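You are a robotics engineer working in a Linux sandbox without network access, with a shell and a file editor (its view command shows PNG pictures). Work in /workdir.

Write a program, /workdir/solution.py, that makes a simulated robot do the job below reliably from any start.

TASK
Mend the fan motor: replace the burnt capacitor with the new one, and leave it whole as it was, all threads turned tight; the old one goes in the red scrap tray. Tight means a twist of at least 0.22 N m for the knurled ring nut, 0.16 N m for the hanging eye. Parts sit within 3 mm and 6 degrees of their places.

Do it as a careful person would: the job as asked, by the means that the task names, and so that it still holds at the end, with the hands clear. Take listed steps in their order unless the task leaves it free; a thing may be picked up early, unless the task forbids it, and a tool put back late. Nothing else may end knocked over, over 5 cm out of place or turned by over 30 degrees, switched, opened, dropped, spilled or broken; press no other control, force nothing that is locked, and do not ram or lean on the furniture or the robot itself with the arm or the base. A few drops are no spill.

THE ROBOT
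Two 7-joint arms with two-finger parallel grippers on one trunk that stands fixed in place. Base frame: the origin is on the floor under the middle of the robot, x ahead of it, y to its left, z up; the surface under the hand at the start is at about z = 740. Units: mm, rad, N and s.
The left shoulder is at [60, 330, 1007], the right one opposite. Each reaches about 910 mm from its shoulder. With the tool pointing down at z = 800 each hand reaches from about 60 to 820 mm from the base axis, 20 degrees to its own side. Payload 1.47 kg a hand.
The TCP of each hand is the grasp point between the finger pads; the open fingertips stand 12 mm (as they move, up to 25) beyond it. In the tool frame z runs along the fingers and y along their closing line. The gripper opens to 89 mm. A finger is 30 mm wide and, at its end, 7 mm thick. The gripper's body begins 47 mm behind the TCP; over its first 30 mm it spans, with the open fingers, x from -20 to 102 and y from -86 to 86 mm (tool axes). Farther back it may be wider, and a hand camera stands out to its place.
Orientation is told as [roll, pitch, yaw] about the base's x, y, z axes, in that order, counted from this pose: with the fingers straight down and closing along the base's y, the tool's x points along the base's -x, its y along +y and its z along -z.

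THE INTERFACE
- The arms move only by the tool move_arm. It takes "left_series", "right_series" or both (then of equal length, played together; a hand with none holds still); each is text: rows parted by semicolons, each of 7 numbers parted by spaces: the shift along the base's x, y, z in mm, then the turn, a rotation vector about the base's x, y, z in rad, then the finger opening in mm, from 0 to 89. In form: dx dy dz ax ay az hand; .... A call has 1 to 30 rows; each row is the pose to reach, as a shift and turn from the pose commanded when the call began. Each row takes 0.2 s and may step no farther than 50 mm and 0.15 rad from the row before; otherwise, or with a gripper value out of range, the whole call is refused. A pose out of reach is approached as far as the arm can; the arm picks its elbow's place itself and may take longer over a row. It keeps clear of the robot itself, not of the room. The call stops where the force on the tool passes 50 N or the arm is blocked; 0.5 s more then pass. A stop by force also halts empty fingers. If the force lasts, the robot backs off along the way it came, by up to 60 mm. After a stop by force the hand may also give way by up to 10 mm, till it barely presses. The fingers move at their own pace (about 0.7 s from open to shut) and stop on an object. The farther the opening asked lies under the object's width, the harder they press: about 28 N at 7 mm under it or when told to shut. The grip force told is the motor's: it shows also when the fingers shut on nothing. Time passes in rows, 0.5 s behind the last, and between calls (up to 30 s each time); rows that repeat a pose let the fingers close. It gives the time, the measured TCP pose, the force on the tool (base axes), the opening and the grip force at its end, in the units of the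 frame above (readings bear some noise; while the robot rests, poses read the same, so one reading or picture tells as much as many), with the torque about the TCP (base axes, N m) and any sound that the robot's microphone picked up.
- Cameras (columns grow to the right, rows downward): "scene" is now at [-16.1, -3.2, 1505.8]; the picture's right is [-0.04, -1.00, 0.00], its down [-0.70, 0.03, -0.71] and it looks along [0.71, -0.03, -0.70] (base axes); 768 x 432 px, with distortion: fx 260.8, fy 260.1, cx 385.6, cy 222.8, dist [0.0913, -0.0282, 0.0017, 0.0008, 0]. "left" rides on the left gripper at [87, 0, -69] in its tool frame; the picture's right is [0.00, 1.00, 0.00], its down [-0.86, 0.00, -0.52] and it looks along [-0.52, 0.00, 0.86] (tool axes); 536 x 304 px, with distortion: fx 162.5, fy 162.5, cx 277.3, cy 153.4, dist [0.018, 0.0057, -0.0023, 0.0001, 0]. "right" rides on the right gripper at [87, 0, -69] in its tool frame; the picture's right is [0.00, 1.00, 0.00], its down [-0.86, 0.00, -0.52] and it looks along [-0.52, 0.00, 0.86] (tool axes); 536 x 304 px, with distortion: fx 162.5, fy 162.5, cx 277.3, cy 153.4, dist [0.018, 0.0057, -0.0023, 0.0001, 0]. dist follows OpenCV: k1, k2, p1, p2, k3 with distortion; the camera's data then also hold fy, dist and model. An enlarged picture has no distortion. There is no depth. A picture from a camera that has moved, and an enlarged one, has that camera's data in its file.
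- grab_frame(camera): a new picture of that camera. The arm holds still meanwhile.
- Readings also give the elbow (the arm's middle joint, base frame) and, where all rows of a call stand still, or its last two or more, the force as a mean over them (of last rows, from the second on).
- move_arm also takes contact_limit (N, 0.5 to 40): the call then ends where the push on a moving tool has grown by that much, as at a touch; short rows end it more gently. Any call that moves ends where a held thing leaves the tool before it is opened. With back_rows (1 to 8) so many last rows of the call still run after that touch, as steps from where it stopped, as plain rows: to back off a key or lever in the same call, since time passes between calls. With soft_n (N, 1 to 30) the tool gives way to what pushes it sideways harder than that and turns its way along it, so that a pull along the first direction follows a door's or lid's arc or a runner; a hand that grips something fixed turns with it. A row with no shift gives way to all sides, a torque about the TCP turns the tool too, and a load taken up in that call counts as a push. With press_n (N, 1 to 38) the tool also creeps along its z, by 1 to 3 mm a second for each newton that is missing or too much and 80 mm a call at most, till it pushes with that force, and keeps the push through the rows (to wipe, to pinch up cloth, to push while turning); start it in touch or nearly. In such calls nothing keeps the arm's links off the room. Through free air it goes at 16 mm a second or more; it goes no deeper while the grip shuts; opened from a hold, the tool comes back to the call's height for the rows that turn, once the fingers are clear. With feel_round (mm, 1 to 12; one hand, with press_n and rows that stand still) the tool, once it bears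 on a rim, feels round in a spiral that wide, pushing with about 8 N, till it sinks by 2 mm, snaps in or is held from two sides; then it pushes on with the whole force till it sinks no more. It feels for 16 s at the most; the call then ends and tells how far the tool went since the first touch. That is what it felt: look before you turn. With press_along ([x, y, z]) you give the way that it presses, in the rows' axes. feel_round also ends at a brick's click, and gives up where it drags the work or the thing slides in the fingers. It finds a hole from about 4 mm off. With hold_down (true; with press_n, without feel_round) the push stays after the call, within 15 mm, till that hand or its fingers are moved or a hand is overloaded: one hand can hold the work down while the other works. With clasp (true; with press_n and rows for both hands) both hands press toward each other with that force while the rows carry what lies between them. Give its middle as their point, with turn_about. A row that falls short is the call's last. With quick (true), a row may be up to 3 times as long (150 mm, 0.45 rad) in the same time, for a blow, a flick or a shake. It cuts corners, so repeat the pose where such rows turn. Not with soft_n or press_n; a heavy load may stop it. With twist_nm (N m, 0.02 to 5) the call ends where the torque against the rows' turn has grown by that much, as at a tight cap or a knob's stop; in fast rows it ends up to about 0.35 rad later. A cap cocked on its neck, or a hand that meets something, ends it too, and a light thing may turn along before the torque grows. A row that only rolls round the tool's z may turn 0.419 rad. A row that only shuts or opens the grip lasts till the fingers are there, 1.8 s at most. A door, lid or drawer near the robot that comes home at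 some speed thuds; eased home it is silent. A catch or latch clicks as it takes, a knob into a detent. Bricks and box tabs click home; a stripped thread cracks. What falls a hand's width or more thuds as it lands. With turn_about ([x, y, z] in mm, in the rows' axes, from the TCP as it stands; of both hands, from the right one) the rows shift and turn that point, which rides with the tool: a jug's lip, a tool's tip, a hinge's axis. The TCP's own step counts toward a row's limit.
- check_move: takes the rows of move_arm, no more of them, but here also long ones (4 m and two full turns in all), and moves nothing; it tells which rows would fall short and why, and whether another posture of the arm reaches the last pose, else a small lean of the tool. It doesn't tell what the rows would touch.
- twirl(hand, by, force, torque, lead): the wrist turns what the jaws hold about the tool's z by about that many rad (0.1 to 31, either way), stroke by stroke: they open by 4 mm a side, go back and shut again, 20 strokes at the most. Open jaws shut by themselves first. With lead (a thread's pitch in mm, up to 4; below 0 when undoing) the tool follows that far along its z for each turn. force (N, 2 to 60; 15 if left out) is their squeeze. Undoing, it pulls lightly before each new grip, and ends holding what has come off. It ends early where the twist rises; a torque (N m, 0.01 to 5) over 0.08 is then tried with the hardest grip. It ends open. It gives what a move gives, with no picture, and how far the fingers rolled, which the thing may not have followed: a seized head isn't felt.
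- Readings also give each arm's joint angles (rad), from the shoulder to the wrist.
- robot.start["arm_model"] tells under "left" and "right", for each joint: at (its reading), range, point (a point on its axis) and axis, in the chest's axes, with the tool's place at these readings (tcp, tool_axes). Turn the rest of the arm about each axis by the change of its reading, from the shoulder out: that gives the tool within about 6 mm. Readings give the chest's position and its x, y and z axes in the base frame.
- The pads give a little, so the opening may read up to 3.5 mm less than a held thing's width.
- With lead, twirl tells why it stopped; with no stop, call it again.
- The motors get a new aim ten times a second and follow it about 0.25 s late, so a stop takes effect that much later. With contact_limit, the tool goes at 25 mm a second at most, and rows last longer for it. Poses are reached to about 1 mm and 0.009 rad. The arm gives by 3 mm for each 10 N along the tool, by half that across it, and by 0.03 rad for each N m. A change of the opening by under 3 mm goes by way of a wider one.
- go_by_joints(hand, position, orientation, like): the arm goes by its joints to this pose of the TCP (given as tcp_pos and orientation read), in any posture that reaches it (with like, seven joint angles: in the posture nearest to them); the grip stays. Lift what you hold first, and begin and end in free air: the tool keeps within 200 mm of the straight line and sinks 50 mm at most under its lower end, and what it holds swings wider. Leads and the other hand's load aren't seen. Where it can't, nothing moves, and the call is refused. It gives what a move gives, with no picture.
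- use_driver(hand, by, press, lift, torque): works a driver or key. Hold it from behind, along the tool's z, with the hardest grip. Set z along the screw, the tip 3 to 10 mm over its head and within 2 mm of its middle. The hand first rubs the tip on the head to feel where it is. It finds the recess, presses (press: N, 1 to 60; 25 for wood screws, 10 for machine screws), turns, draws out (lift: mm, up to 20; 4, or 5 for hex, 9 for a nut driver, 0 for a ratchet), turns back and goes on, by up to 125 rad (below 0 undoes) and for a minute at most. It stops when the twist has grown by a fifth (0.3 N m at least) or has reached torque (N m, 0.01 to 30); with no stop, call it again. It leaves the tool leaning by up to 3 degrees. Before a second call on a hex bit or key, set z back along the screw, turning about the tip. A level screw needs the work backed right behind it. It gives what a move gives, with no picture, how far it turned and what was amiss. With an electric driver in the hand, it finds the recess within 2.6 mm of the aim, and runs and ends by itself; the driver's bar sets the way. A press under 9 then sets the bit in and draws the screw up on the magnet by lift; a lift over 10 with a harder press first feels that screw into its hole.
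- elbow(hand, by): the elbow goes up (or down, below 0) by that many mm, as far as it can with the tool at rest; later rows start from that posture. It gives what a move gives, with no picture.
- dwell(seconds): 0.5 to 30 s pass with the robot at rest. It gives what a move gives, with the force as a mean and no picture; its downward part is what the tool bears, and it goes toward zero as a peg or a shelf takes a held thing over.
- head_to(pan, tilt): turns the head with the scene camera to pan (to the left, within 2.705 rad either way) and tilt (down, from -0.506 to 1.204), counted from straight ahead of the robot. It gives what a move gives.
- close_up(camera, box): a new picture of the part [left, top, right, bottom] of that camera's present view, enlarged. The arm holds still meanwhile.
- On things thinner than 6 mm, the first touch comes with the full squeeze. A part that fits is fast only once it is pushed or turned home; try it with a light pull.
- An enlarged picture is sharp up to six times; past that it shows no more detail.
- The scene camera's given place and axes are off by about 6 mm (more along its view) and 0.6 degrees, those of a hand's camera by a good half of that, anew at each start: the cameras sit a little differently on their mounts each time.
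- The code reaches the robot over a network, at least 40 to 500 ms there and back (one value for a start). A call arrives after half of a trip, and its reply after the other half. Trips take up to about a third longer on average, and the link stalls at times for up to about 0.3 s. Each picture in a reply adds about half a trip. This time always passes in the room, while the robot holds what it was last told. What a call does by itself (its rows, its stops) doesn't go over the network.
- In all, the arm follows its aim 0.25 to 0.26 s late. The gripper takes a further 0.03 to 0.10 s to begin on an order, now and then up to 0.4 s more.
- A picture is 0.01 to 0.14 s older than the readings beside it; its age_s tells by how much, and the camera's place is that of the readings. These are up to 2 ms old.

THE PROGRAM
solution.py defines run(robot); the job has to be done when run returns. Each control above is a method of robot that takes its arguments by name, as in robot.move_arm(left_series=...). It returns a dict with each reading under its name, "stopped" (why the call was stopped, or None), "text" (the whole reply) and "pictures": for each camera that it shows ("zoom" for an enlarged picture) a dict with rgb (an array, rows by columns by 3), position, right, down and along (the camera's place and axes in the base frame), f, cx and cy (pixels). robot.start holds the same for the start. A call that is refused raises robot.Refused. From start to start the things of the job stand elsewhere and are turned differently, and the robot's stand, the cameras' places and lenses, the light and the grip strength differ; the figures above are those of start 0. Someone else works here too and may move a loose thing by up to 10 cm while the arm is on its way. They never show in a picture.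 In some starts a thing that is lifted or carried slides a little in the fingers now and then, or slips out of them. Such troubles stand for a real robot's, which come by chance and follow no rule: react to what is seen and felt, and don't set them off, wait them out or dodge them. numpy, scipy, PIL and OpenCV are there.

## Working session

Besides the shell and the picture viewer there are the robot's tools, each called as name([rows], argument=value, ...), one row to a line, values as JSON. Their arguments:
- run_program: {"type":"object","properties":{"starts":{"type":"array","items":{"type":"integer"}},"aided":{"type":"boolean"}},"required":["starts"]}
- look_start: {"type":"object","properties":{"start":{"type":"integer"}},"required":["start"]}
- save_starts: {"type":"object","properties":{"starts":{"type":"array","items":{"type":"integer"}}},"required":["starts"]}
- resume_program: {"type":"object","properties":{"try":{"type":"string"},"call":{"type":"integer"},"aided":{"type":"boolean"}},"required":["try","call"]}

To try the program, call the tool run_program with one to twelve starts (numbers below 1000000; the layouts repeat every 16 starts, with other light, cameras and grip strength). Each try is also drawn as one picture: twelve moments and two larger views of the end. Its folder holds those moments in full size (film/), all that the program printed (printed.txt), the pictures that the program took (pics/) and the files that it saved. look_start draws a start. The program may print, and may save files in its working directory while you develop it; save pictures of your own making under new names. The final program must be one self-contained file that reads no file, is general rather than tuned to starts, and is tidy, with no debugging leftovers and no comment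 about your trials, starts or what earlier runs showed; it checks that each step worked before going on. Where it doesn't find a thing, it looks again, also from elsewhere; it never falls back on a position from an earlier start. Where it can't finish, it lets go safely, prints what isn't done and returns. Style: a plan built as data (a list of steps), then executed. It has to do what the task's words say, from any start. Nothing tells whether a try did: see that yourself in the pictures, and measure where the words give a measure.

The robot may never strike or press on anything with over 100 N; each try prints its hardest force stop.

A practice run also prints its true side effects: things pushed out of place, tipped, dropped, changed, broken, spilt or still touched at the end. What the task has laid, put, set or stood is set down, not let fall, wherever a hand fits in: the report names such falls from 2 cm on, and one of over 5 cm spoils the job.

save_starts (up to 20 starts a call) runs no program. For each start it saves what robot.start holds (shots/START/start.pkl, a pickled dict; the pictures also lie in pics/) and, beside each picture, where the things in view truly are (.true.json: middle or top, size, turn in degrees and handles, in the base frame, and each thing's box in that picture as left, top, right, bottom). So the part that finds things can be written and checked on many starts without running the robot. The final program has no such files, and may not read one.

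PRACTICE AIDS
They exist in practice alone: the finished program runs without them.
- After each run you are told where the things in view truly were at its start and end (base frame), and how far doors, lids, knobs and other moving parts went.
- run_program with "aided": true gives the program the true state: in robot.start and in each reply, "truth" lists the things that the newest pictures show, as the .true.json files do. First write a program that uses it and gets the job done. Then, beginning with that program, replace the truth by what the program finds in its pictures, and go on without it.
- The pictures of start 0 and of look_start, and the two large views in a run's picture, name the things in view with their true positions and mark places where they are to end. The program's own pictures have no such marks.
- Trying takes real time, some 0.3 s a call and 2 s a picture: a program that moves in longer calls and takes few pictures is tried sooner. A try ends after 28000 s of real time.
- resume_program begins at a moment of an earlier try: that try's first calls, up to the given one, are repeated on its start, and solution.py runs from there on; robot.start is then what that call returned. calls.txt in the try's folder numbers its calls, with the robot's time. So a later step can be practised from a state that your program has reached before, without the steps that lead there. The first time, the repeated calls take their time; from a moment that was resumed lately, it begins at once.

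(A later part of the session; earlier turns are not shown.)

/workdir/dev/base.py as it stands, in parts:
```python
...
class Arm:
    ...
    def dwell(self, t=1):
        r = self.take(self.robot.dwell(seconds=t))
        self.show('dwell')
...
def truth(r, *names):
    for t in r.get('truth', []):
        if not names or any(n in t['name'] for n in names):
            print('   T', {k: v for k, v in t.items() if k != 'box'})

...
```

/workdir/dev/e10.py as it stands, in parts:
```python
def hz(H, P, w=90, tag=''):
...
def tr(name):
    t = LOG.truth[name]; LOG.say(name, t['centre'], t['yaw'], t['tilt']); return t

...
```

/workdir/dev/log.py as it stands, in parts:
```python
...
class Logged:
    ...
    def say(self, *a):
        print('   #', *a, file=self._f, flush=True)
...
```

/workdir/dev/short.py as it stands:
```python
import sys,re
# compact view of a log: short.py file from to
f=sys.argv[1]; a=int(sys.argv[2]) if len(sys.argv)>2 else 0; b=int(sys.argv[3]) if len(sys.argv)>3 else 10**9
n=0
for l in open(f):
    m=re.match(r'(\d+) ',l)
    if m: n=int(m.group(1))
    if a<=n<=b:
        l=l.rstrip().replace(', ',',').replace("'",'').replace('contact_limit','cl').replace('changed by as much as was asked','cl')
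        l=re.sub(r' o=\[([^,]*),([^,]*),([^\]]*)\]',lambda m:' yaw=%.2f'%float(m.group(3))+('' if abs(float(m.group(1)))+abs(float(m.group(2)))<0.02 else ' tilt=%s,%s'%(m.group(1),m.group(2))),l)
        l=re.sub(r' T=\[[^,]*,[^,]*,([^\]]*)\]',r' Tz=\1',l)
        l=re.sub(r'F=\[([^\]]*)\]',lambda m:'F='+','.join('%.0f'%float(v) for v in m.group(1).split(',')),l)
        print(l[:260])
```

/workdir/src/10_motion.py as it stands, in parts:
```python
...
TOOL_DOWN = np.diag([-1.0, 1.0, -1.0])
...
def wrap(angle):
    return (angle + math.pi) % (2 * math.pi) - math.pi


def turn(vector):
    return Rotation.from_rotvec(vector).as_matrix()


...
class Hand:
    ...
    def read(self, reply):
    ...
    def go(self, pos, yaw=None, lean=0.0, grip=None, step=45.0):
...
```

```bash
cd /workdir; python3 dev/short.py runs/013_start5/log.txt | tail -62 | head -52 | cut -c1-200
```

```text
126 t=180.6 l [1: -0.08 0.64 -0.341 0.0014 0.0018 -0 52] p=[600.0,200.5,906.2] yaw=0.14 F=-0,1,1 Tz=-0.03 op=52.4 j7=-2.74
127 t=181.3 l [1: 0 -0.4 -0.021 0.0014 0.0018 -0.0056 52] p=[600.2,199.1,906.4] yaw=0.13 F=1,1,-1 Tz=0.02 op=52.4 j7=-2.75
128 t=182.3 l [1: 0 0 0 0 0 0 0] p=[599.6,199.7,906.3] yaw=0.13 F=-1,2,-0 Tz=-0.02 op=35.5 j7=-2.75
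129 t=186.1 l [14: 0 0 1.34 0 0 5.6 0]{soft_n: 2} p=[599.5,200.3,907.6] yaw=-0.55 F=-0,1,0 Tz=0.0 op=35.5 j7=2.67
130 t=187.3 l [3: 0 0 6 0 0 0 0]{cl: 6} p=[599.5,200.3,907.6] yaw=-0.55 F=0,-0,-1 Tz=0.04 op=35.5 j7=2.67 STOP row 3 cl; the c
131 t=188.3 l [1: 0 0 0 0 0 0 52] p=[599.6,199.9,907.9] yaw=-0.55 F=-1,-0,1 Tz=0.02 op=52.0 j7=2.67
132 t=191.6 l [14: 0 0 0 0 0 -5.6 52] p=[600.3,199.9,907.9] yaw=0.13 F=0,0,0 Tz=-0.01 op=52.0 j7=-2.73
133 t=192.6 l [1: 0 0 0 0 0 0 0] p=[599.9,199.9,907.6] yaw=0.13 F=-0,0,-0 Tz=0.01 op=35.6 j7=-2.73
134 t=196.6 l [14: 0 0 1.34 0 0 5.6 0]{soft_n: 2} p=[599.9,200.0,908.9] yaw=-0.55 F=0,-0,0 Tz=0.0 op=35.6 j7=2.69
135 t=197.8 l [3: 0 0 6 0 0 0 0]{cl: 6} p=[599.9,200.1,908.9] yaw=-0.55 F=-0,1,-1 Tz=0.06 op=35.6 j7=2.69 STOP row 3 cl; the c
136 t=199.0 l [1: 0 0 0 0 0 0 52] p=[600.6,200.1,908.9] yaw=-0.55 F=-1,1,0 Tz=-0.01 op=52.0 j7=2.69
137 t=202.5 l [14: 0 0 0 0 0 -5.6 52] p=[600.2,200.5,909.4] yaw=0.13 F=0,-1,0 Tz=0.03 op=52.0 j7=-2.69
138 t=203.2 l [1: -0.16 -0.4 -0.442 0.0032 0.0004 0 52] p=[600.4,199.3,908.0] yaw=0.13 F=1,-0,-0 Tz=0.0 op=52.0 j7=-2.69
139 t=204.1 l [1: -0.32 0.56 0.678 -0.004 -0.0005 0.0024 52] p=[599.5,199.8,909.2] yaw=0.13 F=-1,-1,-0 Tz=0.0 op=52.0 j7=-2.69
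140 t=205.6 l [1: 0 0 0 0 0 0 0] p=[599.8,199.8,909.1] yaw=0.13 F=-0,-0,-0 Tz=0.04 op=34.9 j7=-2.69
141 t=209.3 l [14: 0 0 1.34 0 0 5.6 0]{soft_n: 2} p=[599.9,200.1,910.3] yaw=-0.55 F=-0,-1,0 Tz=0.01 op=34.9 j7=2.72
142 t=210.5 l [3: 0 0 6 0 0 0 0]{cl: 6} p=[599.9,200.1,910.3] yaw=-0.55 F=-0,-1,-1 Tz=0.01 op=34.9 j7=2.72 STOP row 3 cl; the c
143 t=211.5 l [1: 0 0 0 0 0 0 52] p=[599.9,200.1,910.4] yaw=-0.55 F=0,0,0 Tz=0.01 op=51.9 j7=2.72
144 t=214.8 l [14: 0 0 0 0 0 -5.6 52] p=[599.6,199.4,910.6] yaw=0.13 F=-1,-0,-0 Tz=0.0 op=51.9 j7=-2.67
145 t=215.6 l [1: 0.32 0.48 -0.332 -0.0014 -0.0018 -0 52] p=[599.9,200.7,910.7] yaw=0.14 F=1,0,-0 Tz=-0.03 op=51.9 j7=-2.67
146 t=216.3 l [1: 0.08 -0.56 -0.412 -0.0006 -0.0017 -0.0056 52] p=[599.8,199.8,909.9] yaw=0.13 F=0,-0,0 Tz=0.0 op=51.9 j7=-2.68
147 t=217.5 l [1: 0 0 0 0 0 0 0] p=[599.8,200.1,909.9] yaw=0.13 F=-0,-0,0 Tz=0.01 op=35.4 j7=-2.68
148 t=221.3 l [14: 0 0 1.34 0 0 5.6 0]{soft_n: 2} p=[600.0,200.0,911.2] yaw=-0.55 F=0,0,1 Tz=-0.01 op=35.4 j7=2.73
149 t=222.5 l [3: 0 0 6 0 0 0 0]{cl: 6} p=[600.0,200.0,911.2] yaw=-0.55 F=-1,1,0 Tz=0.01 op=35.4 j7=2.73 STOP row 3 cl; the c
150 t=223.5 l [1: 0 0 0 0 0 0 52] p=[600.0,200.0,911.3] yaw=-0.55 F=0,0,0 Tz=0.01 op=52.0 j7=2.73
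151 t=226.8 l [14: 0 0 0 0 0 -5.6 52] p=[600.3,199.8,911.3] yaw=0.12 F=-0,-1,-0 Tz=0.0 op=52.0 j7=-2.67
152 t=227.8 l [1: 0 0 0 0 0 0 0] p=[600.5,199.9,911.3] yaw=0.13 F=0,-1,1 Tz=0.0 op=36.0 j7=-2.67
153 t=231.6 l [14: 0 0 1.34 0 0 5.6 0]{soft_n: 2} p=[600.1,199.8,912.2] yaw=-0.55 F=0,-1,1 Tz=-0.01 op=36.0 j7=2.74
154 t=232.7 l [3: 0 0 6 0 0 0 0]{cl: 6} p=[600.0,199.8,918.3] yaw=-0.56 F=0,0,-1 Tz=0.01 op=36.0 j7=2.74
155 t=234.3 l [5: 0 0 25 0 0 0 0] p=[599.8,200.6,943.6] yaw=-0.56 F=1,0,-1 Tz=0.0 op=36.0 j7=2.75
156 close_up  {camera: left,box: [202,149,352,234]}
   # knurled ring nut [600.0,201.0,924.0] -4.0 0
157 t=235.1 l [1: 0.16 -0.48 0 0.0012 -0.0026 0 0] p=[599.7,200.6,943.3] yaw=-0.56 F=-0,1,-0 Tz=0.0 op=36.0 j7=2.75
158 t=235.9 l [1: 0.24 -0.48 0.24 0.0012 -0.0026 -0.0016 0] p=[599.7,199.6,943.9] yaw=-0.56 F=0,1,-1 Tz=-0.01 op=36.0 j7=2.75
159 t=240.1 l [20: 0 0 -40 0 0 0 0]{cl: 4} p=[600.2,199.8,912.4] yaw=-0.56 F=0,1,1 Tz=0.04 op=36.0 j7=2.74 STOP row 18 cl; the
160 close_up  {camera: left,box: [202,148,352,234]}
   # knurled ring nut [600.0,200.0,893.0] -4.0 0
161 t=244.6 l [19: 0 0 0 0 0 -5.6 0]{press_n: 4,soft_n: 2,twist_nm: 0.1} p=[600.2,200.0,911.1] yaw=0.12 F=1,1,4 Tz=0.02 op=36.0 j7=-2.66
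162 t=246.0 l [3: 0 0 5 0 0 0 0]{cl: 5} p=[600.3,200.0,911.1] yaw=0.12 F=2,1,-1 Tz=-0.05 op=36.0 j7=-2.66 STOP row 3 cl; the c
163 close_up  {camera: left,box: [197,137,357,227]}
   # knurled ring nut [600.0,200.0,892.0] 35.0 0
164 t=247.0 l [1: 0 0 0 0 0 0 52] p=[599.2,199.7,911.1] yaw=0.13 F=0,-0,1 Tz=-0.01 op=51.8 j7=-2.65
165 t=250.4 l [14: 0 0 0 0 0 5.6 52] p=[599.0,200.3,910.8] yaw=-0.55 F=0,0,-1 Tz=-0.01 op=51.8 j7=2.75
166 t=251.1 l [1: 0.8 -0.24 0.24 0.0013 0.002 0 52] p=[600.3,199.1,911.2] yaw=-0.56 F=-1,0,0 Tz=0.01 op=51.8 j7=2.74
167 t=251.9 l [1: -0.24 0.72 -0.08 0.0017 0.0027 0.004 52] p=[600.2,200.2,911.4] yaw=-0.55 F=-1,-0,0 Tz=-0.03 op=51.8 j7=2.76
168 t=252.9 l [1: 0 0 0 0 0 0 0] p=[599.9,199.9,911.4] yaw=-0.55 F=1,-0,1 Tz=0.01 op=35.6 j7=2.75
169 t=257.2 l [19: 0 0 0 0 0 -5.6 0]{press_n: 4,soft_n: 2,twist_nm: 0.1} p=[599.7,199.9,910.2] yaw=0.13 F=-2,1,5 Tz=0.02 op=35.6 j7=-2.65
170 t=258.4 l [3: 0 0 5 0 0 0 0]{cl: 5} p=[599.7,199.9,910.2] yaw=0.13 F=2,-1,-5 Tz=-0.04 op=35.6 j7=-2.65
171 close_up  {camera: left,box: [197,137,357,228]}
   # knurled ring nut [600.0,200.0,890.0] 74.0 0
   # Traceback (most recent call last):
  File "solution.py",line 262,in run
```

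```bash
cd /workdir; python3 dev/short.py runs/013_start6/log.txt | tail -26 | head -16 | cut -c1-200;  python3 dev/short.py runs/013_start1/log.txt | grep "cl: [56]" | cut -c1-200
```

```text
161 close_up  {camera: left,box: [202,149,352,234]}
   # knurled ring nut [650.0,250.0,893.0] -4.0 0
162 t=307.3 l [19: 0 0 0 0 0 -5.6 0]{press_n: 4,soft_n: 2,twist_nm: 0.1} p=[649.7,250.0,911.5] yaw=0.15 F=-1,0,3 Tz=0.08 op=36.2 j7=-2.69
163 t=308.9 l [3: 0 0 5 0 0 0 0]{cl: 5} p=[649.7,250.0,911.5] yaw=0.15 F=1,1,-0 Tz=-0.04 op=36.2 j7=-2.69 STOP row 3 cl; the c
164 close_up  {camera: left,box: [197,137,357,228]}
   # knurled ring nut [650.0,250.0,892.0] 35.0 0
165 t=310.6 l [1: 0 0 0 0 0 0 52] p=[649.7,250.0,911.5] yaw=0.15 F=-0,-0,-0 Tz=0.0 op=52.0 j7=-2.69
166 t=314.2 l [14: 0 0 0 0 0 5.6 52] p=[649.4,249.6,912.0] yaw=-0.53 F=-0,-0,0 Tz=-0.02 op=52.0 j7=2.63
167 t=315.2 l [1: 0.48 0.32 -0.4 -0.0044 -0.0012 -0 52] p=[649.8,250.0,911.1] yaw=-0.53 F=0,-0,0 Tz=-0.02 op=52.0 j7=2.62
168 t=316.6 l [1: 0 0 0 0 0 0 0] p=[650.5,249.6,911.0] yaw=-0.53 F=1,-3,0 Tz=0.01 op=35.7 j7=2.62
169 t=321.3 l [19: 0 0 0 0 0 -5.6 0]{press_n: 4,soft_n: 2,twist_nm: 0.1} p=[650.5,250.2,909.7] yaw=0.15 F=3,-1,3 Tz=0.01 op=35.7 j7=-2.69
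170 t=322.7 l [3: 0 0 5 0 0 0 0]{cl: 5} p=[650.5,250.2,909.7] yaw=0.15 F=5,-0,-0 Tz=0.0 op=35.7 j7=-2.69
171 close_up  {camera: left,box: [197,137,357,227]}
   # knurled ring nut [650.0,250.0,890.0] 75.0 0
   # Traceback (most recent call last):
  File "solution.py",line 262,in run
42 t=70.7 l [3: 0 0 6 0 0 0 0]{cl: 6} p=[599.8,149.9,938.7] yaw=-1.58 F=1,-0,-1 Tz=0.03 op=8.2 j7=1.86 STOP row 3 cl; the c
47 t=79.1 l [3: 0 0 6 0 0 0 0]{cl: 6} p=[600.1,150.1,939.4] yaw=-1.58 F=1,-0,-0 Tz=0.05 op=8.3 j7=1.85 STOP row 3 cl; the c
52 t=87.6 l [3: 0 0 6 0 0 0 0]{cl: 6} p=[600.0,150.1,940.1] yaw=-1.57 F=1,2,0 Tz=-0.01 op=8.2 j7=1.86 STOP row 3 cl; the c
59 t=97.6 l [3: 0 0 6 0 0 0 0]{cl: 6} p=[600.1,149.8,940.2] yaw=-1.58 F=0,0,1 Tz=0.01 op=8.2 j7=1.85 STOP row 3 cl; the c
66 t=107.6 l [3: 0 0 6 0 0 0 0]{cl: 6} p=[600.0,150.1,941.2] yaw=-1.58 F=0,0,0 Tz=0.01 op=8.6 j7=1.85 STOP row 3 cl; the c
73 t=117.7 l [3: 0 0 6 0 0 0 0]{cl: 6} p=[600.0,150.5,942.5] yaw=-1.59 F=0,2,-0 Tz=0.07 op=8.6 j7=1.84 STOP row 3 cl; the c
80 t=127.9 l [3: 0 0 6 0 0 0 0]{cl: 6} p=[599.9,149.5,942.8] yaw=-1.59 F=-0,-1,0 Tz=0.04 op=8.4 j7=1.84 STOP row 3 cl; the c
85 t=136.3 l [3: 0 0 6 0 0 0 0]{cl: 6} p=[600.1,150.1,943.4] yaw=-1.59 F=-0,0,-1 Tz=0.03 op=8.5 j7=1.84 STOP row 3 cl; the c
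92 t=146.4 l [3: 0 0 6 0 0 0 0]{cl: 6} p=[599.8,150.0,949.3] yaw=-1.59 F=-1,0,-1 Tz=-0.03 op=8.6 j7=1.84
101 t=158.2 l [3: 0 0 5 0 0 0 0]{cl: 5} p=[600.0,150.1,941.9] yaw=1.55 F=0,1,-1 Tz=-0.05 op=8.6 j7=-1.20 STOP row 3 cl; the c
108 t=168.1 l [3: 0 0 5 0 0 0 0]{cl: 5} p=[600.1,150.1,941.8] yaw=1.54 F=1,0,0 Tz=0.01 op=8.4 j7=-1.20 STOP row 3 cl; the c
```

```bash
cd /workdir; cat > dev/rec.py <<'E'
import pickle, cv2, numpy as np, sys
def load(run):
    R = pickle.load(open(f'/workdir/runs/{run}/records.pkl','rb'))
    for r in R:
        r['pic']['rgb'] = cv2.imdecode(r['pic'].pop('png'), cv2.IMREAD_COLOR)
    return R
def sheet(imgs, out, cols=3, width=520):
    ims=[]
    for im in imgs:
        h=int(round(im.shape[0]*width/im.shape[1])); ims.append(cv2.resize(im,(width,h),interpolation=cv2.INTER_AREA))
    H=max(i.shape[0] for i in ims); rows=(len(ims)+cols-1)//cols
    S=np.zeros((rows*H,cols*width,3),np.uint8)
    for k,i in enumerate(ims): S[(k//cols)*H:(k//cols)*H+i.shape[0],(k%cols)*width:(k%cols+1)*width]=i
    cv2.imwrite(out,S[:,:,::-1])
if __name__=='__main__':
    out=sys.argv[1]; cols=int(sys.argv[2]); width=int(sys.argv[3]); tags=sys.argv[4].split(',')
    ims=[]
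    for run in sys.argv[5:]:
        for r in load(run):
            if r['tag'] in tags or tags==['*']: ims.append(r['pic']['rgb'])
    sheet(ims,out,cols,width); print(len(ims), ims[0].shape)
E
python3 dev/rec.py /tmp/a.png 3 560 'table eye,held nut,nut on,held eye' 013_start5 013_start6
```

```text
12 (306, 536, 3)
```

View /tmp/a.png

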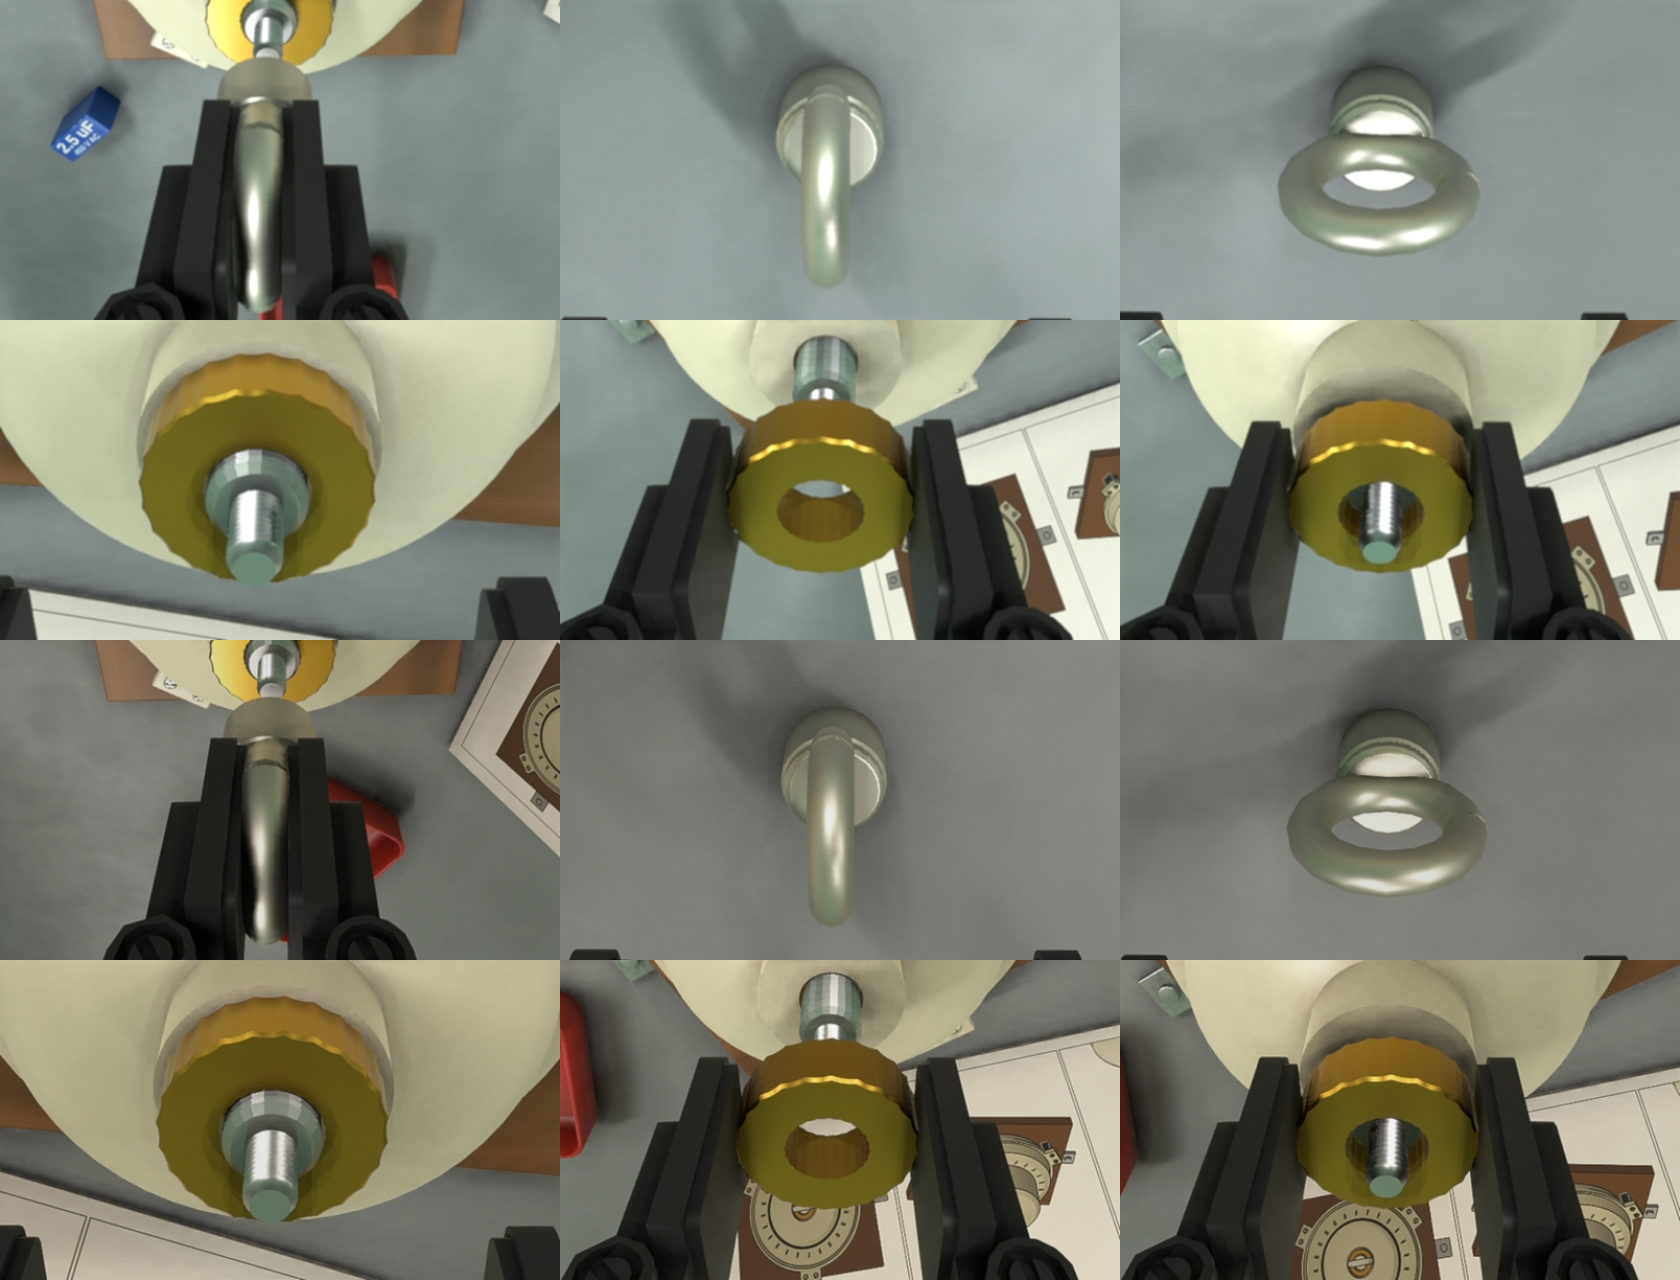

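```bash
cd /workdir; python3 dev/rec.py /tmp/a.png 3 536 'calib,scene' 013_start3 013_start6
```

```text
12 (432, 768, 3)
```

View /tmp/a.png

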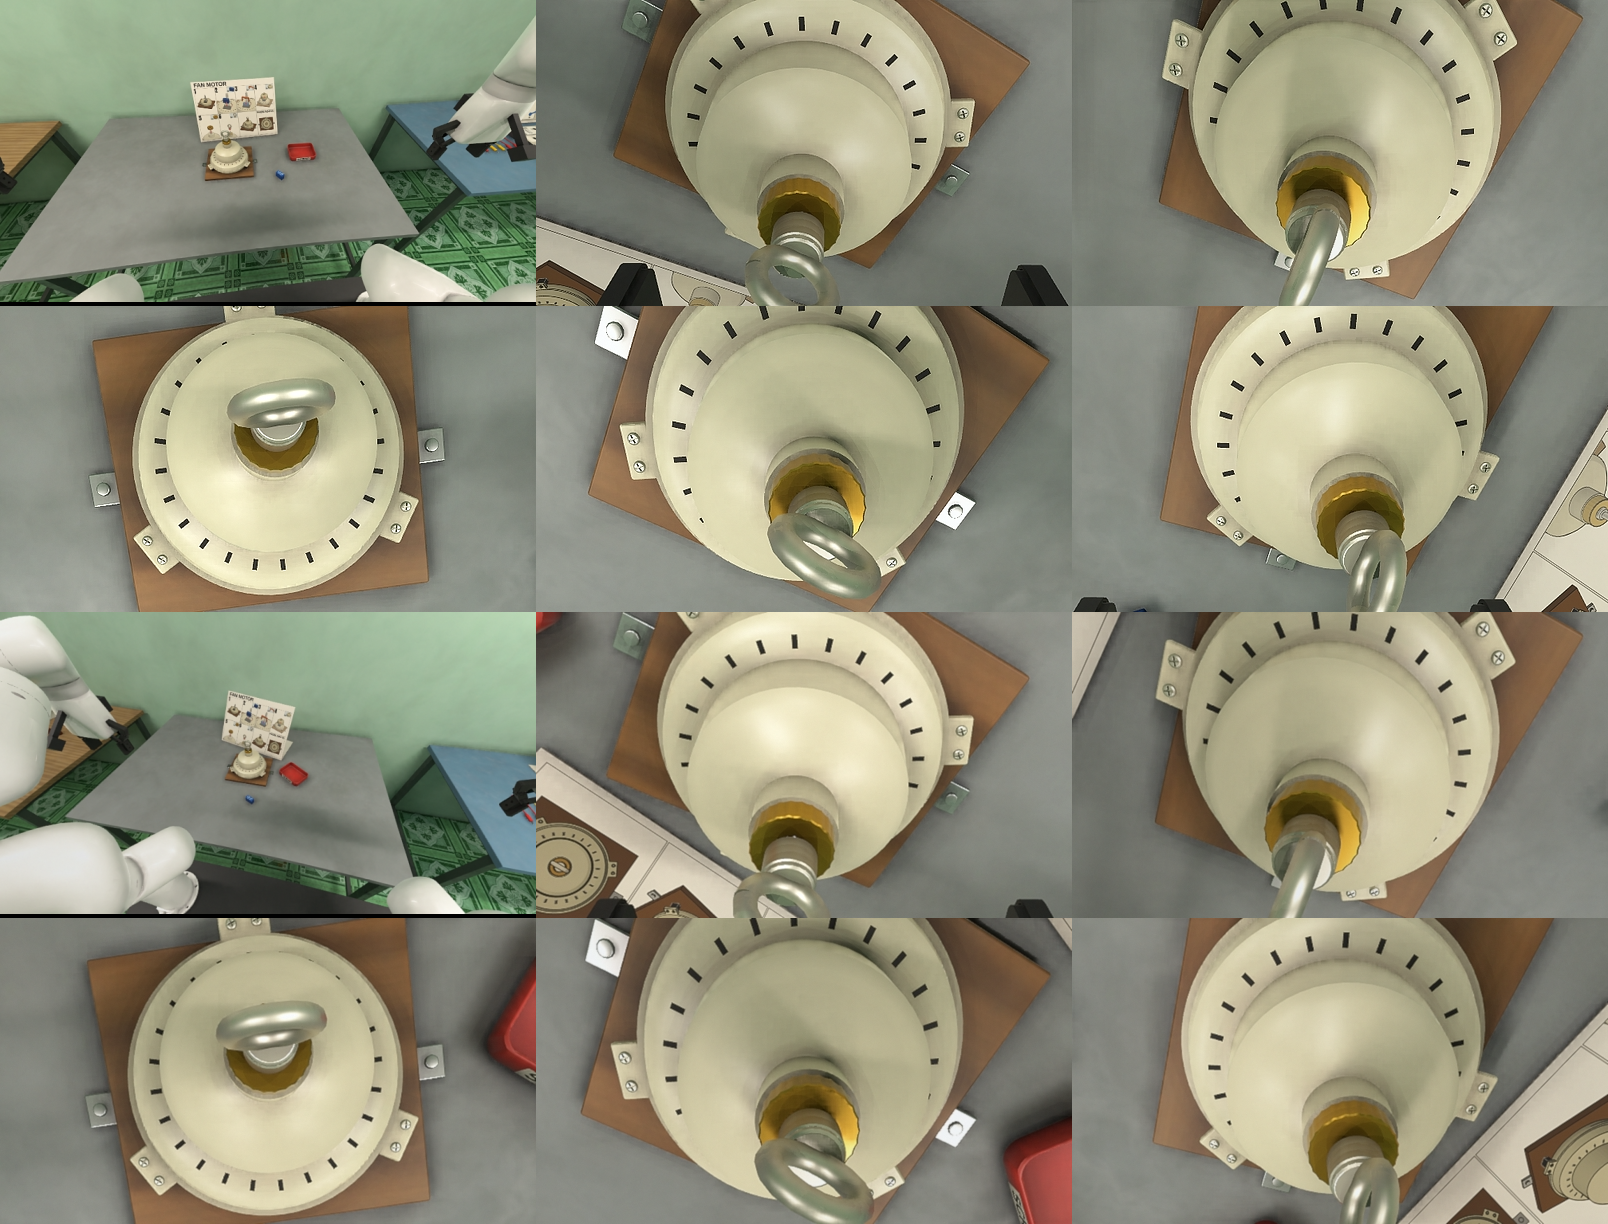

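```bash
cd /workdir; cat > dev/cal.py <<'E'
import sys; sys.path.insert(0,'dev')
from rec import *
exec(open('src/10_motion.py').read())
class View:
    def __init__(self, picture, fix=np.zeros(6)):
        self.picture = picture
        self.rgb = picture["rgb"]
        self.f = picture["f"]; self.centre = np.array([picture["cx"], picture["cy"]])
        axes = np.column_stack([picture["right"], picture["down"], picture["along"]])
        self.pos = np.array(picture["position"]) + axes @ fix[:3]
        self.axes = axes @ turn(fix[3:])
    def project(self, points):
        local = (np.asarray(points, float) - self.pos) @ self.axes
        return local[..., :2] / np.maximum(local[..., 2:], 1.0) * self.f + self.centre
    def on_level(self, pixels, z):
        flat = (np.asarray(pixels, float) - self.centre) / self.f
        rays = np.concatenate([flat, np.ones_like(flat[..., :1])], -1) @ self.axes.T
        return self.pos + rays * (z - self.pos[2]) / np.minimum(rays[..., 2:], -1e-3)
def slots(v, M):
    g = v.rgb.astype(np.float32).mean(2)
    bg = cv2.morphologyEx(cv2.GaussianBlur(g,(0,0),1), cv2.MORPH_CLOSE, np.ones((15,15)))
    n, lab, st, cen = cv2.connectedComponentsWithStats((g < 0.58*bg).astype(np.uint8))
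    P = v.on_level(cen, 801); 
    out=[]
    for k in range(1,n):
        r = np.linalg.norm(P[k,:2]-M)
        if abs(r-69)<9 and st[k,4]>8:
            ys,xs = np.nonzero(lab==k)
            Q = v.on_level(np.c_[xs,ys],801)[:,:2]
            d = (P[k,:2]-M)/r
            L = (Q@d).std()*12**.5; W=(Q@[-d[1],d[0]]).std()*12**.5
            out.append((*cen[k], r, math.degrees(math.atan2(d[1],d[0]))%15, L, W))
    return np.array(out)
if __name__=='__main__':
  for run,M in [('013_start1',(600,150)),('013_start3',(700,100)),('013_start5',(600,200)),('013_start6',(650,250))]:
    R=[r for r in load(run) if r['tag']=='calib']; M=np.array(M,float)
    if run=='013_start1': print({k:v for k,v in R[0]['pic'].items() if k!='rgb'})
    S=[slots(View(r['pic']),M) for r in R]
    if run=='013_start1': print(np.round(S[0],1)); print(np.round(S[2],1))
    S=[s[(s[:,4]>7.2)&(s[:,4]<10)&(s[:,5]<4.5)] for s in S]
    def res(x, use):
        o=[]
        for r,s in zip(R,S):
            v=View(r['pic'],x[5:])
            P=v.on_level(s[:,:2],x[2])[:,:2]-x[:2]
            a=np.arctan2(P[:,1],P[:,0]); rad=np.hypot(*P.T)
            o+= [rad-x[3], wrap((a-x[4])*24)/24*69]
        return np.concatenate(o+[x[5:8]/30, x[8:]/0.06])
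    x0=np.r_[M+[2,-2],801,69,0.13,np.zeros(6)]
    s=least_squares(res,x0,args=(0,),loss='soft_l1',f_scale=0.2,x_scale=[1,1,1,1,.01,1,1,1,.01,.01,.01])
    print(run,[len(q) for q in S],np.round(s.x[:4],2),np.round(np.degrees(s.x[4]),2),np.round(s.x[5:8],2),np.round(np.degrees(s.x[8:]),2),'rms',np.round(np.median(np.abs(s.fun)),3))
E
python3 dev/cal.py
```

```text
{'position': array([ 491.9,  110.3, 1045.2]), 'right': array([-0.4757,  0.8796, -0.0012]), 'down': array([0.7521, 0.4074, 0.518 ]), 'along': array([ 0.4562,  0.2454, -0.8554]), 'f': 461.7, 'cx': 296.5, 'cy': 196.2, 'age_s': 0.11}
[[257.9  27.5  66.    1.3   6.7   2.6]
 [292.6  31.5  65.5   0.9   6.7   2.6]
 [223.9  33.5  66.4   1.7   6.7   2.7]
 [324.6  44.2  65.3   0.4   6.5   2.5]
 [194.   47.9  66.9   1.9   6.6   2.6]
 [351.3  64.1  65.4  14.9   6.8   2.4]
 [170.7  69.4  67.5   1.9   6.7   2.5]
 [370.   89.5  65.4  14.5   6.6   2.5]
 [155.5  95.4  68.    1.9   6.6   2.7]
 [380.6 117.4  65.7  14.1   6.8   2.5]
 [149.3 123.5  68.4   1.6   6.7   2.7]
 [382.5 145.5  66.   13.8   6.7   2.4]
 [148.5 151.5  70.4   1.2   3.5   2.5]
 [377.2 172.1  66.8  13.6   5.9   2.6]]
[[1.929e+02 5.770e+01 7.060e+01 2.200e+00 1.600e+00 2.700e+00]
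 [1.725e+02 8.150e+01 7.060e+01 2.000e+00 3.000e+00 2.700e+00]
 [3.596e+02 8.000e+01 6.740e+01 5.000e-01 1.400e+00 2.500e+00]
 [1.593e+02 1.098e+02 7.040e+01 1.700e+00 4.300e+00 2.900e+00]
 [3.733e+02 1.084e+02 6.670e+01 1.480e+01 2.700e+00 2.900e+00]
 [1.536e+02 1.398e+02 7.020e+01 1.200e+00 5.900e+00 2.800e+00]
 [3.789e+02 1.389e+02 6.600e+01 1.420e+01 4.100e+00 2.800e+00]
 [1.556e+02 1.698e+02 6.990e+01 6.000e-01 6.600e+00 2.800e+00]
 [3.765e+02 1.693e+02 6.550e+01 1.360e+01 5.800e+00 2.800e+00]
 [1.640e+02 1.983e+02 7.000e+01 1.000e-01 6.600e+00 2.700e+00]
 [3.674e+02 1.976e+02 6.550e+01 1.320e+01 6.400e+00 2.400e+00]
 [1.790e+02 2.232e+02 6.990e+01 1.440e+01 6.400e+00 2.400e+00]
 [3.525e+02 2.229e+02 6.620e+01 1.280e+01 6.300e+00 2.400e+00]
 [1.995e+02 2.436e+02 6.980e+01 1.390e+01 6.500e+00 2.400e+00]
 [3.319e+02 2.431e+02 6.680e+01 1.270e+01 6.500e+00 2.400e+00]
 [2.243e+02 2.576e+02 6.940e+01 1.340e+01 6.400e+00 2.400e+00]
 [3.070e+02 2.573e+02 6.750e+01 1.260e+01 6.400e+00 2.600e+00]
 [2.518e+02 2.648e+02 6.880e+01 1.310e+01 6.600e+00 2.400e+00]
 [2.799e+02 2.645e+02 6.810e+01 1.280e+01 6.200e+00 2.500e+00]]
013_start1 [0, 0, 0, 0, 1] [598.79 145.83 800.72  67.84] 6.0 [ 0. -0. -0.] [ 0.  0. -0.] rms 0.0
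013_start3 [0, 0, 0, 0, 0] [702.  98. 801.  69.] 7.45 [0. 0. 0.] [0. 0. 0.] rms 0.0
013_start5 [0, 0, 0, 0, 0] [602. 198. 801.  69.] 7.45 [0. 0. 0.] [0. 0. 0.] rms 0.0
013_start6 [0, 0, 0, 0, 0] [652. 248. 801.  69.] 7.45 [0. 0. 0.] [0. 0. 0.] rms 0.0
```

```bash
cd /workdir; sed -i 's/(s\[:,4\]>7.2)&(s\[:,4\]<10)&(s\[:,5\]<4.5)/(s[:,4]>6.1)\&(s[:,4]<7.6)\&(s[:,5]<3.6)/; s/if run==.013_start1.: print.*$/pass/; s/801,69,0.13/801,68,0.0/' dev/cal.py; python3 dev/cal.py
```

```text
013_start1 [12, 11, 11, 9, 13] [599.17 150.52 803.1   66.56] -0.15 [ 2.31 -2.02  0.62] [-0.24 -0.07  0.12] rms 0.072
013_start3 [12, 10, 12, 9, 12] [699.42  99.31 801.62  67.58] -0.28 [-0.94  1.53 -9.5 ] [-0.47  0.17 -0.03] rms 0.053
013_start5 [12, 9, 7, 7, 11] [599.96 199.71 802.07  68.19] -0.13 [ 4.09 -2.25 -2.5 ] [-0.43 -0.08 -0.02] rms 0.073
013_start6 [12, 12, 11, 9, 14] [648.9  250.16 802.61  66.84] 0.38 [ 2.98 -2.33 -0.54] [-0.07 -0.   -0.46] rms 0.066
```

```bash
cd /workdir; cat > dev/cal2.py <<'E'
exec(open('dev/cal.py').read().split("if __name__")[0])
for run,M in [('013_start1',(600,150)),('013_start3',(700,100)),('013_start5',(600,200)),('013_start6',(650,250))]:
    R=[r for r in load(run) if r['tag']=='calib']; M=np.array(M,float)
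    S=[slots(View(r['pic']),M) for r in R]
    S=[s[(s[:,4]>6.1)&(s[:,4]<7.6)&(s[:,5]<3.6)] for s in S]
    # per view: free fit of ring pose in camera frame (PnP), radius 68
    for r,s in zip(R,S):
        v=View(r['pic']); P=v.on_level(s[:,:2],801)[:,:2]
        f=least_squares(lambda x:np.hypot(*(P-x[:2]).T)-x[2],[*M,68])
        a=np.arctan2(*(P-f.x[:2]).T[::-1]); ph=np.angle(np.exp(24j*a).sum())/24
        st=r['state']; T=np.array(st['left_tcp_pos']); A=Rotation.from_euler('xyz',st['left_orientation']).as_matrix()@TOOL_DOWN
        print('   ',np.round(f.x-[*M,0],2),np.round(np.degrees(ph),2),np.round(f.fun.std(),3),'cam in tool',np.round(A.T@(v.pos-T),2),np.round(A.T@v.axes[:,2],4), r['pic']['f'])
    for rad in (67,68,69):
      def res(x):
        o=[]
        for r,s in zip(R,S):
            v=View(r['pic'],x[5:])
            P=v.on_level(s[:,:2],x[2])[:,:2]-x[:2]
            a=np.arctan2(P[:,1],P[:,0]); 
            o+= [np.hypot(*P.T)-rad, wrap((a-x[4])*24)/24*69]
        return np.concatenate(o+[x[5:8]/10, x[8:]/0.02])
      x0=np.r_[M+[2,-2],801,68,0.0,np.zeros(6)]
      s=least_squares(res,x0,loss='soft_l1',f_scale=0.2,x_scale=[1,1,1,1,.01,1,1,1,.01,.01,.01])
      print(run,rad,np.round(s.x[:3],2),np.round(np.degrees(s.x[4]),2),np.round(s.x[5:8],2),np.round(np.degrees(s.x[8:]),2),'cost',np.round(s.cost,3))
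E
python3 dev/cal2.py
```

```text
    [ 2.03 -0.48 67.46] 0.08 0.061 cam in tool [ 86.77   0.71 -69.4 ] [-0.518   0.0015  0.8554] 461.7
    [ 0.73  2.89 67.36] 0.02 0.102 cam in tool [ 85.78  -0.   -69.  ] [-0.5175  0.0018  0.8557] 461.9
    [-0.83  2.6  67.3 ] -0.05 0.044 cam in tool [ 8.626e+01  1.000e-02 -6.964e+01] [-0.5179 -0.0009  0.8555] 461.5
    [-2.68  1.75 67.57] -0.01 0.049 cam in tool [ 86.72  -1.08 -69.44] [-0.5171  0.002   0.8559] 461.7
    [-1.96 -1.77 67.6 ] -0.05 0.105 cam in tool [ 87.33  -0.36 -69.3 ] [-5.165e-01  8.000e-04  8.564e-01] 461.9
013_start1 67 [599.37 150.53 803.16] -0.12 [ 2.43 -1.28 -1.01] [-0.15 -0.09  0.09] cost 0.631
013_start1 68 [599.81 150.41 802.71] -0.31 [ 2.97 -1.01 -4.5 ] [-0.21 -0.24  0.25] cost 0.809
013_start1 69 [600.26 150.22 802.21] -0.62 [ 3.57 -0.76 -7.95] [-0.27 -0.42  0.53] cost 1.078
    [-3.12 -1.31 65.22] -0.33 0.074 cam in tool [ 8.668e+01 -6.000e-02 -6.847e+01] [-5.159e-01 -1.000e-04  8.567e-01] 461.7
    [-1.12 -2.2  65.11] -0.37 0.031 cam in tool [ 85.94   0.51 -68.76] [-0.5167  0.0014  0.8562] 461.7
    [ 0.75 -0.72 65.57] -0.3 0.065 cam in tool [ 85.54   0.47 -68.82] [-0.5183  0.      0.8552] 461.5
    [-0.3  -0.28 65.35] -0.4 0.055 cam in tool [ 85.69  -0.23 -68.3 ] [-5.181e-01  2.000e-04  8.553e-01] 461.5
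    [-1.94  0.75 65.19] -0.45 0.054 cam in tool [ 85.9   -0.67 -68.37] [-5.180e-01 -7.000e-04  8.553e-01] 461.9
013_start3 67 [699.16  99.34 801.87] -0.26 [-1.1   1.51 -7.35] [-0.4   0.21 -0.04] cost 0.488
013_start3 68 [699.61  99.25 801.5 ] -0.39 [ -0.61   1.94 -11.  ] [-0.44  0.08  0.05] cost 0.522
013_start3 69 [700.07  99.14 801.13] -0.53 [ -0.15   2.38 -14.64] [-0.48 -0.05  0.17] cost 0.664
    [ 2.71 -3.05 67.98] -0.09 0.046 cam in tool [ 87.68  -0.35 -69.12] [-5.184e-01  4.000e-04  8.551e-01] 461.7
    [ 2.55  2.36 67.99] -0.01 0.054 cam in tool [ 86.88   0.41 -69.57] [-0.5174  0.0009  0.8556] 461.7
    [-0.09  3.46 67.91] -0.15 0.056 cam in tool [ 86.49   0.15 -69.61] [-0.5185  0.      0.8551] 461.5
    [-2.89  2.6  68.17] -0.07 0.02 cam in tool [ 86.62  -0.2  -69.47] [-0.5171  0.0012  0.8559] 461.7
    [-3.14 -2.67 68.13] -0.17 0.059 cam in tool [ 86.35  -0.34 -69.5 ] [-5.158e-01  4.000e-04  8.567e-01] 461.9
013_start5 67 [599.43 199.81 802.76] 0.01 [ 3.33 -1.9   1.62] [-0.22  0.1  -0.11] cost 0.628
013_start5 68 [599.88 199.73 802.39] -0.09 [ 3.86 -1.46 -1.89] [-0.25 -0.03 -0.03] cost 0.574
013_start5 69 [600.32 199.65 802.06] -0.18 [ 4.38 -1.   -5.43] [-0.28 -0.15  0.04] cost 0.66
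    [ 2.81 -1.27 67.37] -0.08 0.06 cam in tool [ 8.747e+01 -5.000e-02 -6.955e+01] [-5.172e-01  3.000e-04  8.558e-01] 461.7
    [ 0.26  3.63 67.49] -0.05 0.05 cam in tool [ 86.3    0.61 -70.1 ] [-0.5174 -0.0009  0.8557] 461.9
    [-2.59  2.66 67.2 ] -0.1 0.065 cam in tool [ 86.2    0.5  -69.51] [-5.193e-01  5.000e-04  8.546e-01] 461.3
    [-4.49  1.09 67.44] -0.05 0.044 cam in tool [ 85.69  -0.19 -69.27] [-0.5168 -0.0014  0.8562] 461.5
    [-1.69 -4.58 68.41] 0.13 0.577 cam in tool [ 86.83  -0.34 -69.6 ] [-0.5155 -0.0014  0.8569] 461.9
013_start6 67 [648.97 250.01 802.54] 0.08 [ 3.   -2.01 -1.04] [-0.02 -0.06 -0.18] cost 2.312
013_start6 68 [649.42 249.91 802.23] -0.06 [ 3.48 -1.48 -4.6 ] [-0.03 -0.18 -0.06] cost 2.413
013_start6 69 [649.87 249.82 801.95] -0.17 [ 3.96 -0.92 -8.18] [-0.05 -0.3   0.04] cost 2.626
```

```bash
cd /workdir; python3 - <<'E'
s=open('dev/e10.py').read()
head=s.split('def tr(name)')[0]
open('dev/e11.py','w').write(head+'''
def run(robot):
    L, R = Hand(robot, 'left'), Hand(robot, 'right')
    M = np.array(robot.truth['canopy']['centre'][:2])
    R.go([300, -480, 1150]); L.go([300, 520, 1150])
    r = robot.head_to(pan=0.0, tilt=0.85)
    LOG.say(list(r.keys()), list(r['pictures'].keys()))
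    LOG.tag = 'scene'; r = robot.close_up(camera='scene', box=[0,0,768,432]); LOG.say(list(r.keys()), r['text'])
    L.go([*(M - [100, 0]), 1050], yaw=0.5)
    for yaw, lean, off, z in [(0.4, 0, [-30, 0], 975), (1.97, 0, [-30, 0], 975), (3.14, 0.4, [-90, 20], 990), (3.54, 0, [-30, 0], 975), (5.11, 0, [-30, 0], 975), (4.7, -0.3, [-30, -60], 990)]:
        L.go([*(M + off), z], yaw, lean, grip=89)
        for k in range(3):
            r = hz(L, [*M, 810], 190, 'calib%d' % k)
            p = r['pictures']['zoom']
            LOG.say(p['position'], p['along'], p['age_s'], np.round(L.axes.T @ (p['position'] - L.pos), 2))
            L.read(robot.dwell(seconds=0.5))
''')
E
cat src/10_motion.py dev/e11.py dev/log.py > solution.py
```

```text
(no output)
```

run_program(starts=[3,6], aided=true)

```text
start 3: the program ran to its end; ended at 71 s after 52 calls; force stops 0; side effects: none; picture: runs/014_start3/film.png
truly, at the start (base frame, mm): canopy middle [700.0, 100.0, 840.0], turned -90.0 degrees; new capacitor middle [590.0, -130.0, 754.0], turned -142.0 degrees; knurled ring nut middle [700.0, 100.0, 884.0], turned -90.0 degrees; hanging eye middle [700.0, 100.0, 920.0], turned -90.0 degrees; fan scrap tray top [730.0, -260.0, 744.0], turned -90.0 degrees
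truly, at the end (base frame, mm): canopy middle [700.0, 100.0, 840.0], turned -90.0 degrees; new capacitor middle [590.0, -130.0, 754.0], turned -142.0 degrees; knurled ring nut middle [700.0, 100.0, 884.0], turned -90.0 degrees; hanging eye middle [700.0, 100.0, 920.0], turned -90.0 degrees; fan scrap tray top [730.0, -260.0, 744.0], turned -90.0 degrees; leaflet middle [978.0, 54.0, 873.0], turned -86.0 degrees; red scrap tray middle [730.0, -260.0, 755.0], turned -90.0 degrees

start 6: the program ran to its end; ended at 83 s after 52 calls; force stops 0; side effects: none; picture: runs/014_start6/film.png
truly, at the start (base frame, mm): canopy middle [650.0, 250.0, 840.0], turned -90.0 degrees; new capacitor middle [451.0, 196.0, 754.0], turned -114.0 degrees; knurled ring nut middle [650.0, 250.0, 884.0], turned -90.0 degrees; hanging eye middle [650.0, 250.0, 920.0], turned -90.0 degrees; fan scrap tray top [654.0, 11.0, 744.0], turned -126.0 degrees
truly, at the end (base frame, mm): canopy middle [650.0, 250.0, 840.0], turned -90.0 degrees; new capacitor middle [451.0, 196.0, 754.0], turned -114.0 degrees; knurled ring nut middle [650.0, 250.0, 884.0], turned -90.0 degrees; hanging eye middle [650.0, 250.0, 920.0], turned -90.0 degrees; fan scrap tray top [654.0, 11.0, 744.0], turned -126.0 degrees; red scrap tray middle [654.0, 11.0, 755.0], turned -126.0 degrees; leaflet middle [900.0, 271.0, 873.0], turned -105.0 degrees
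```

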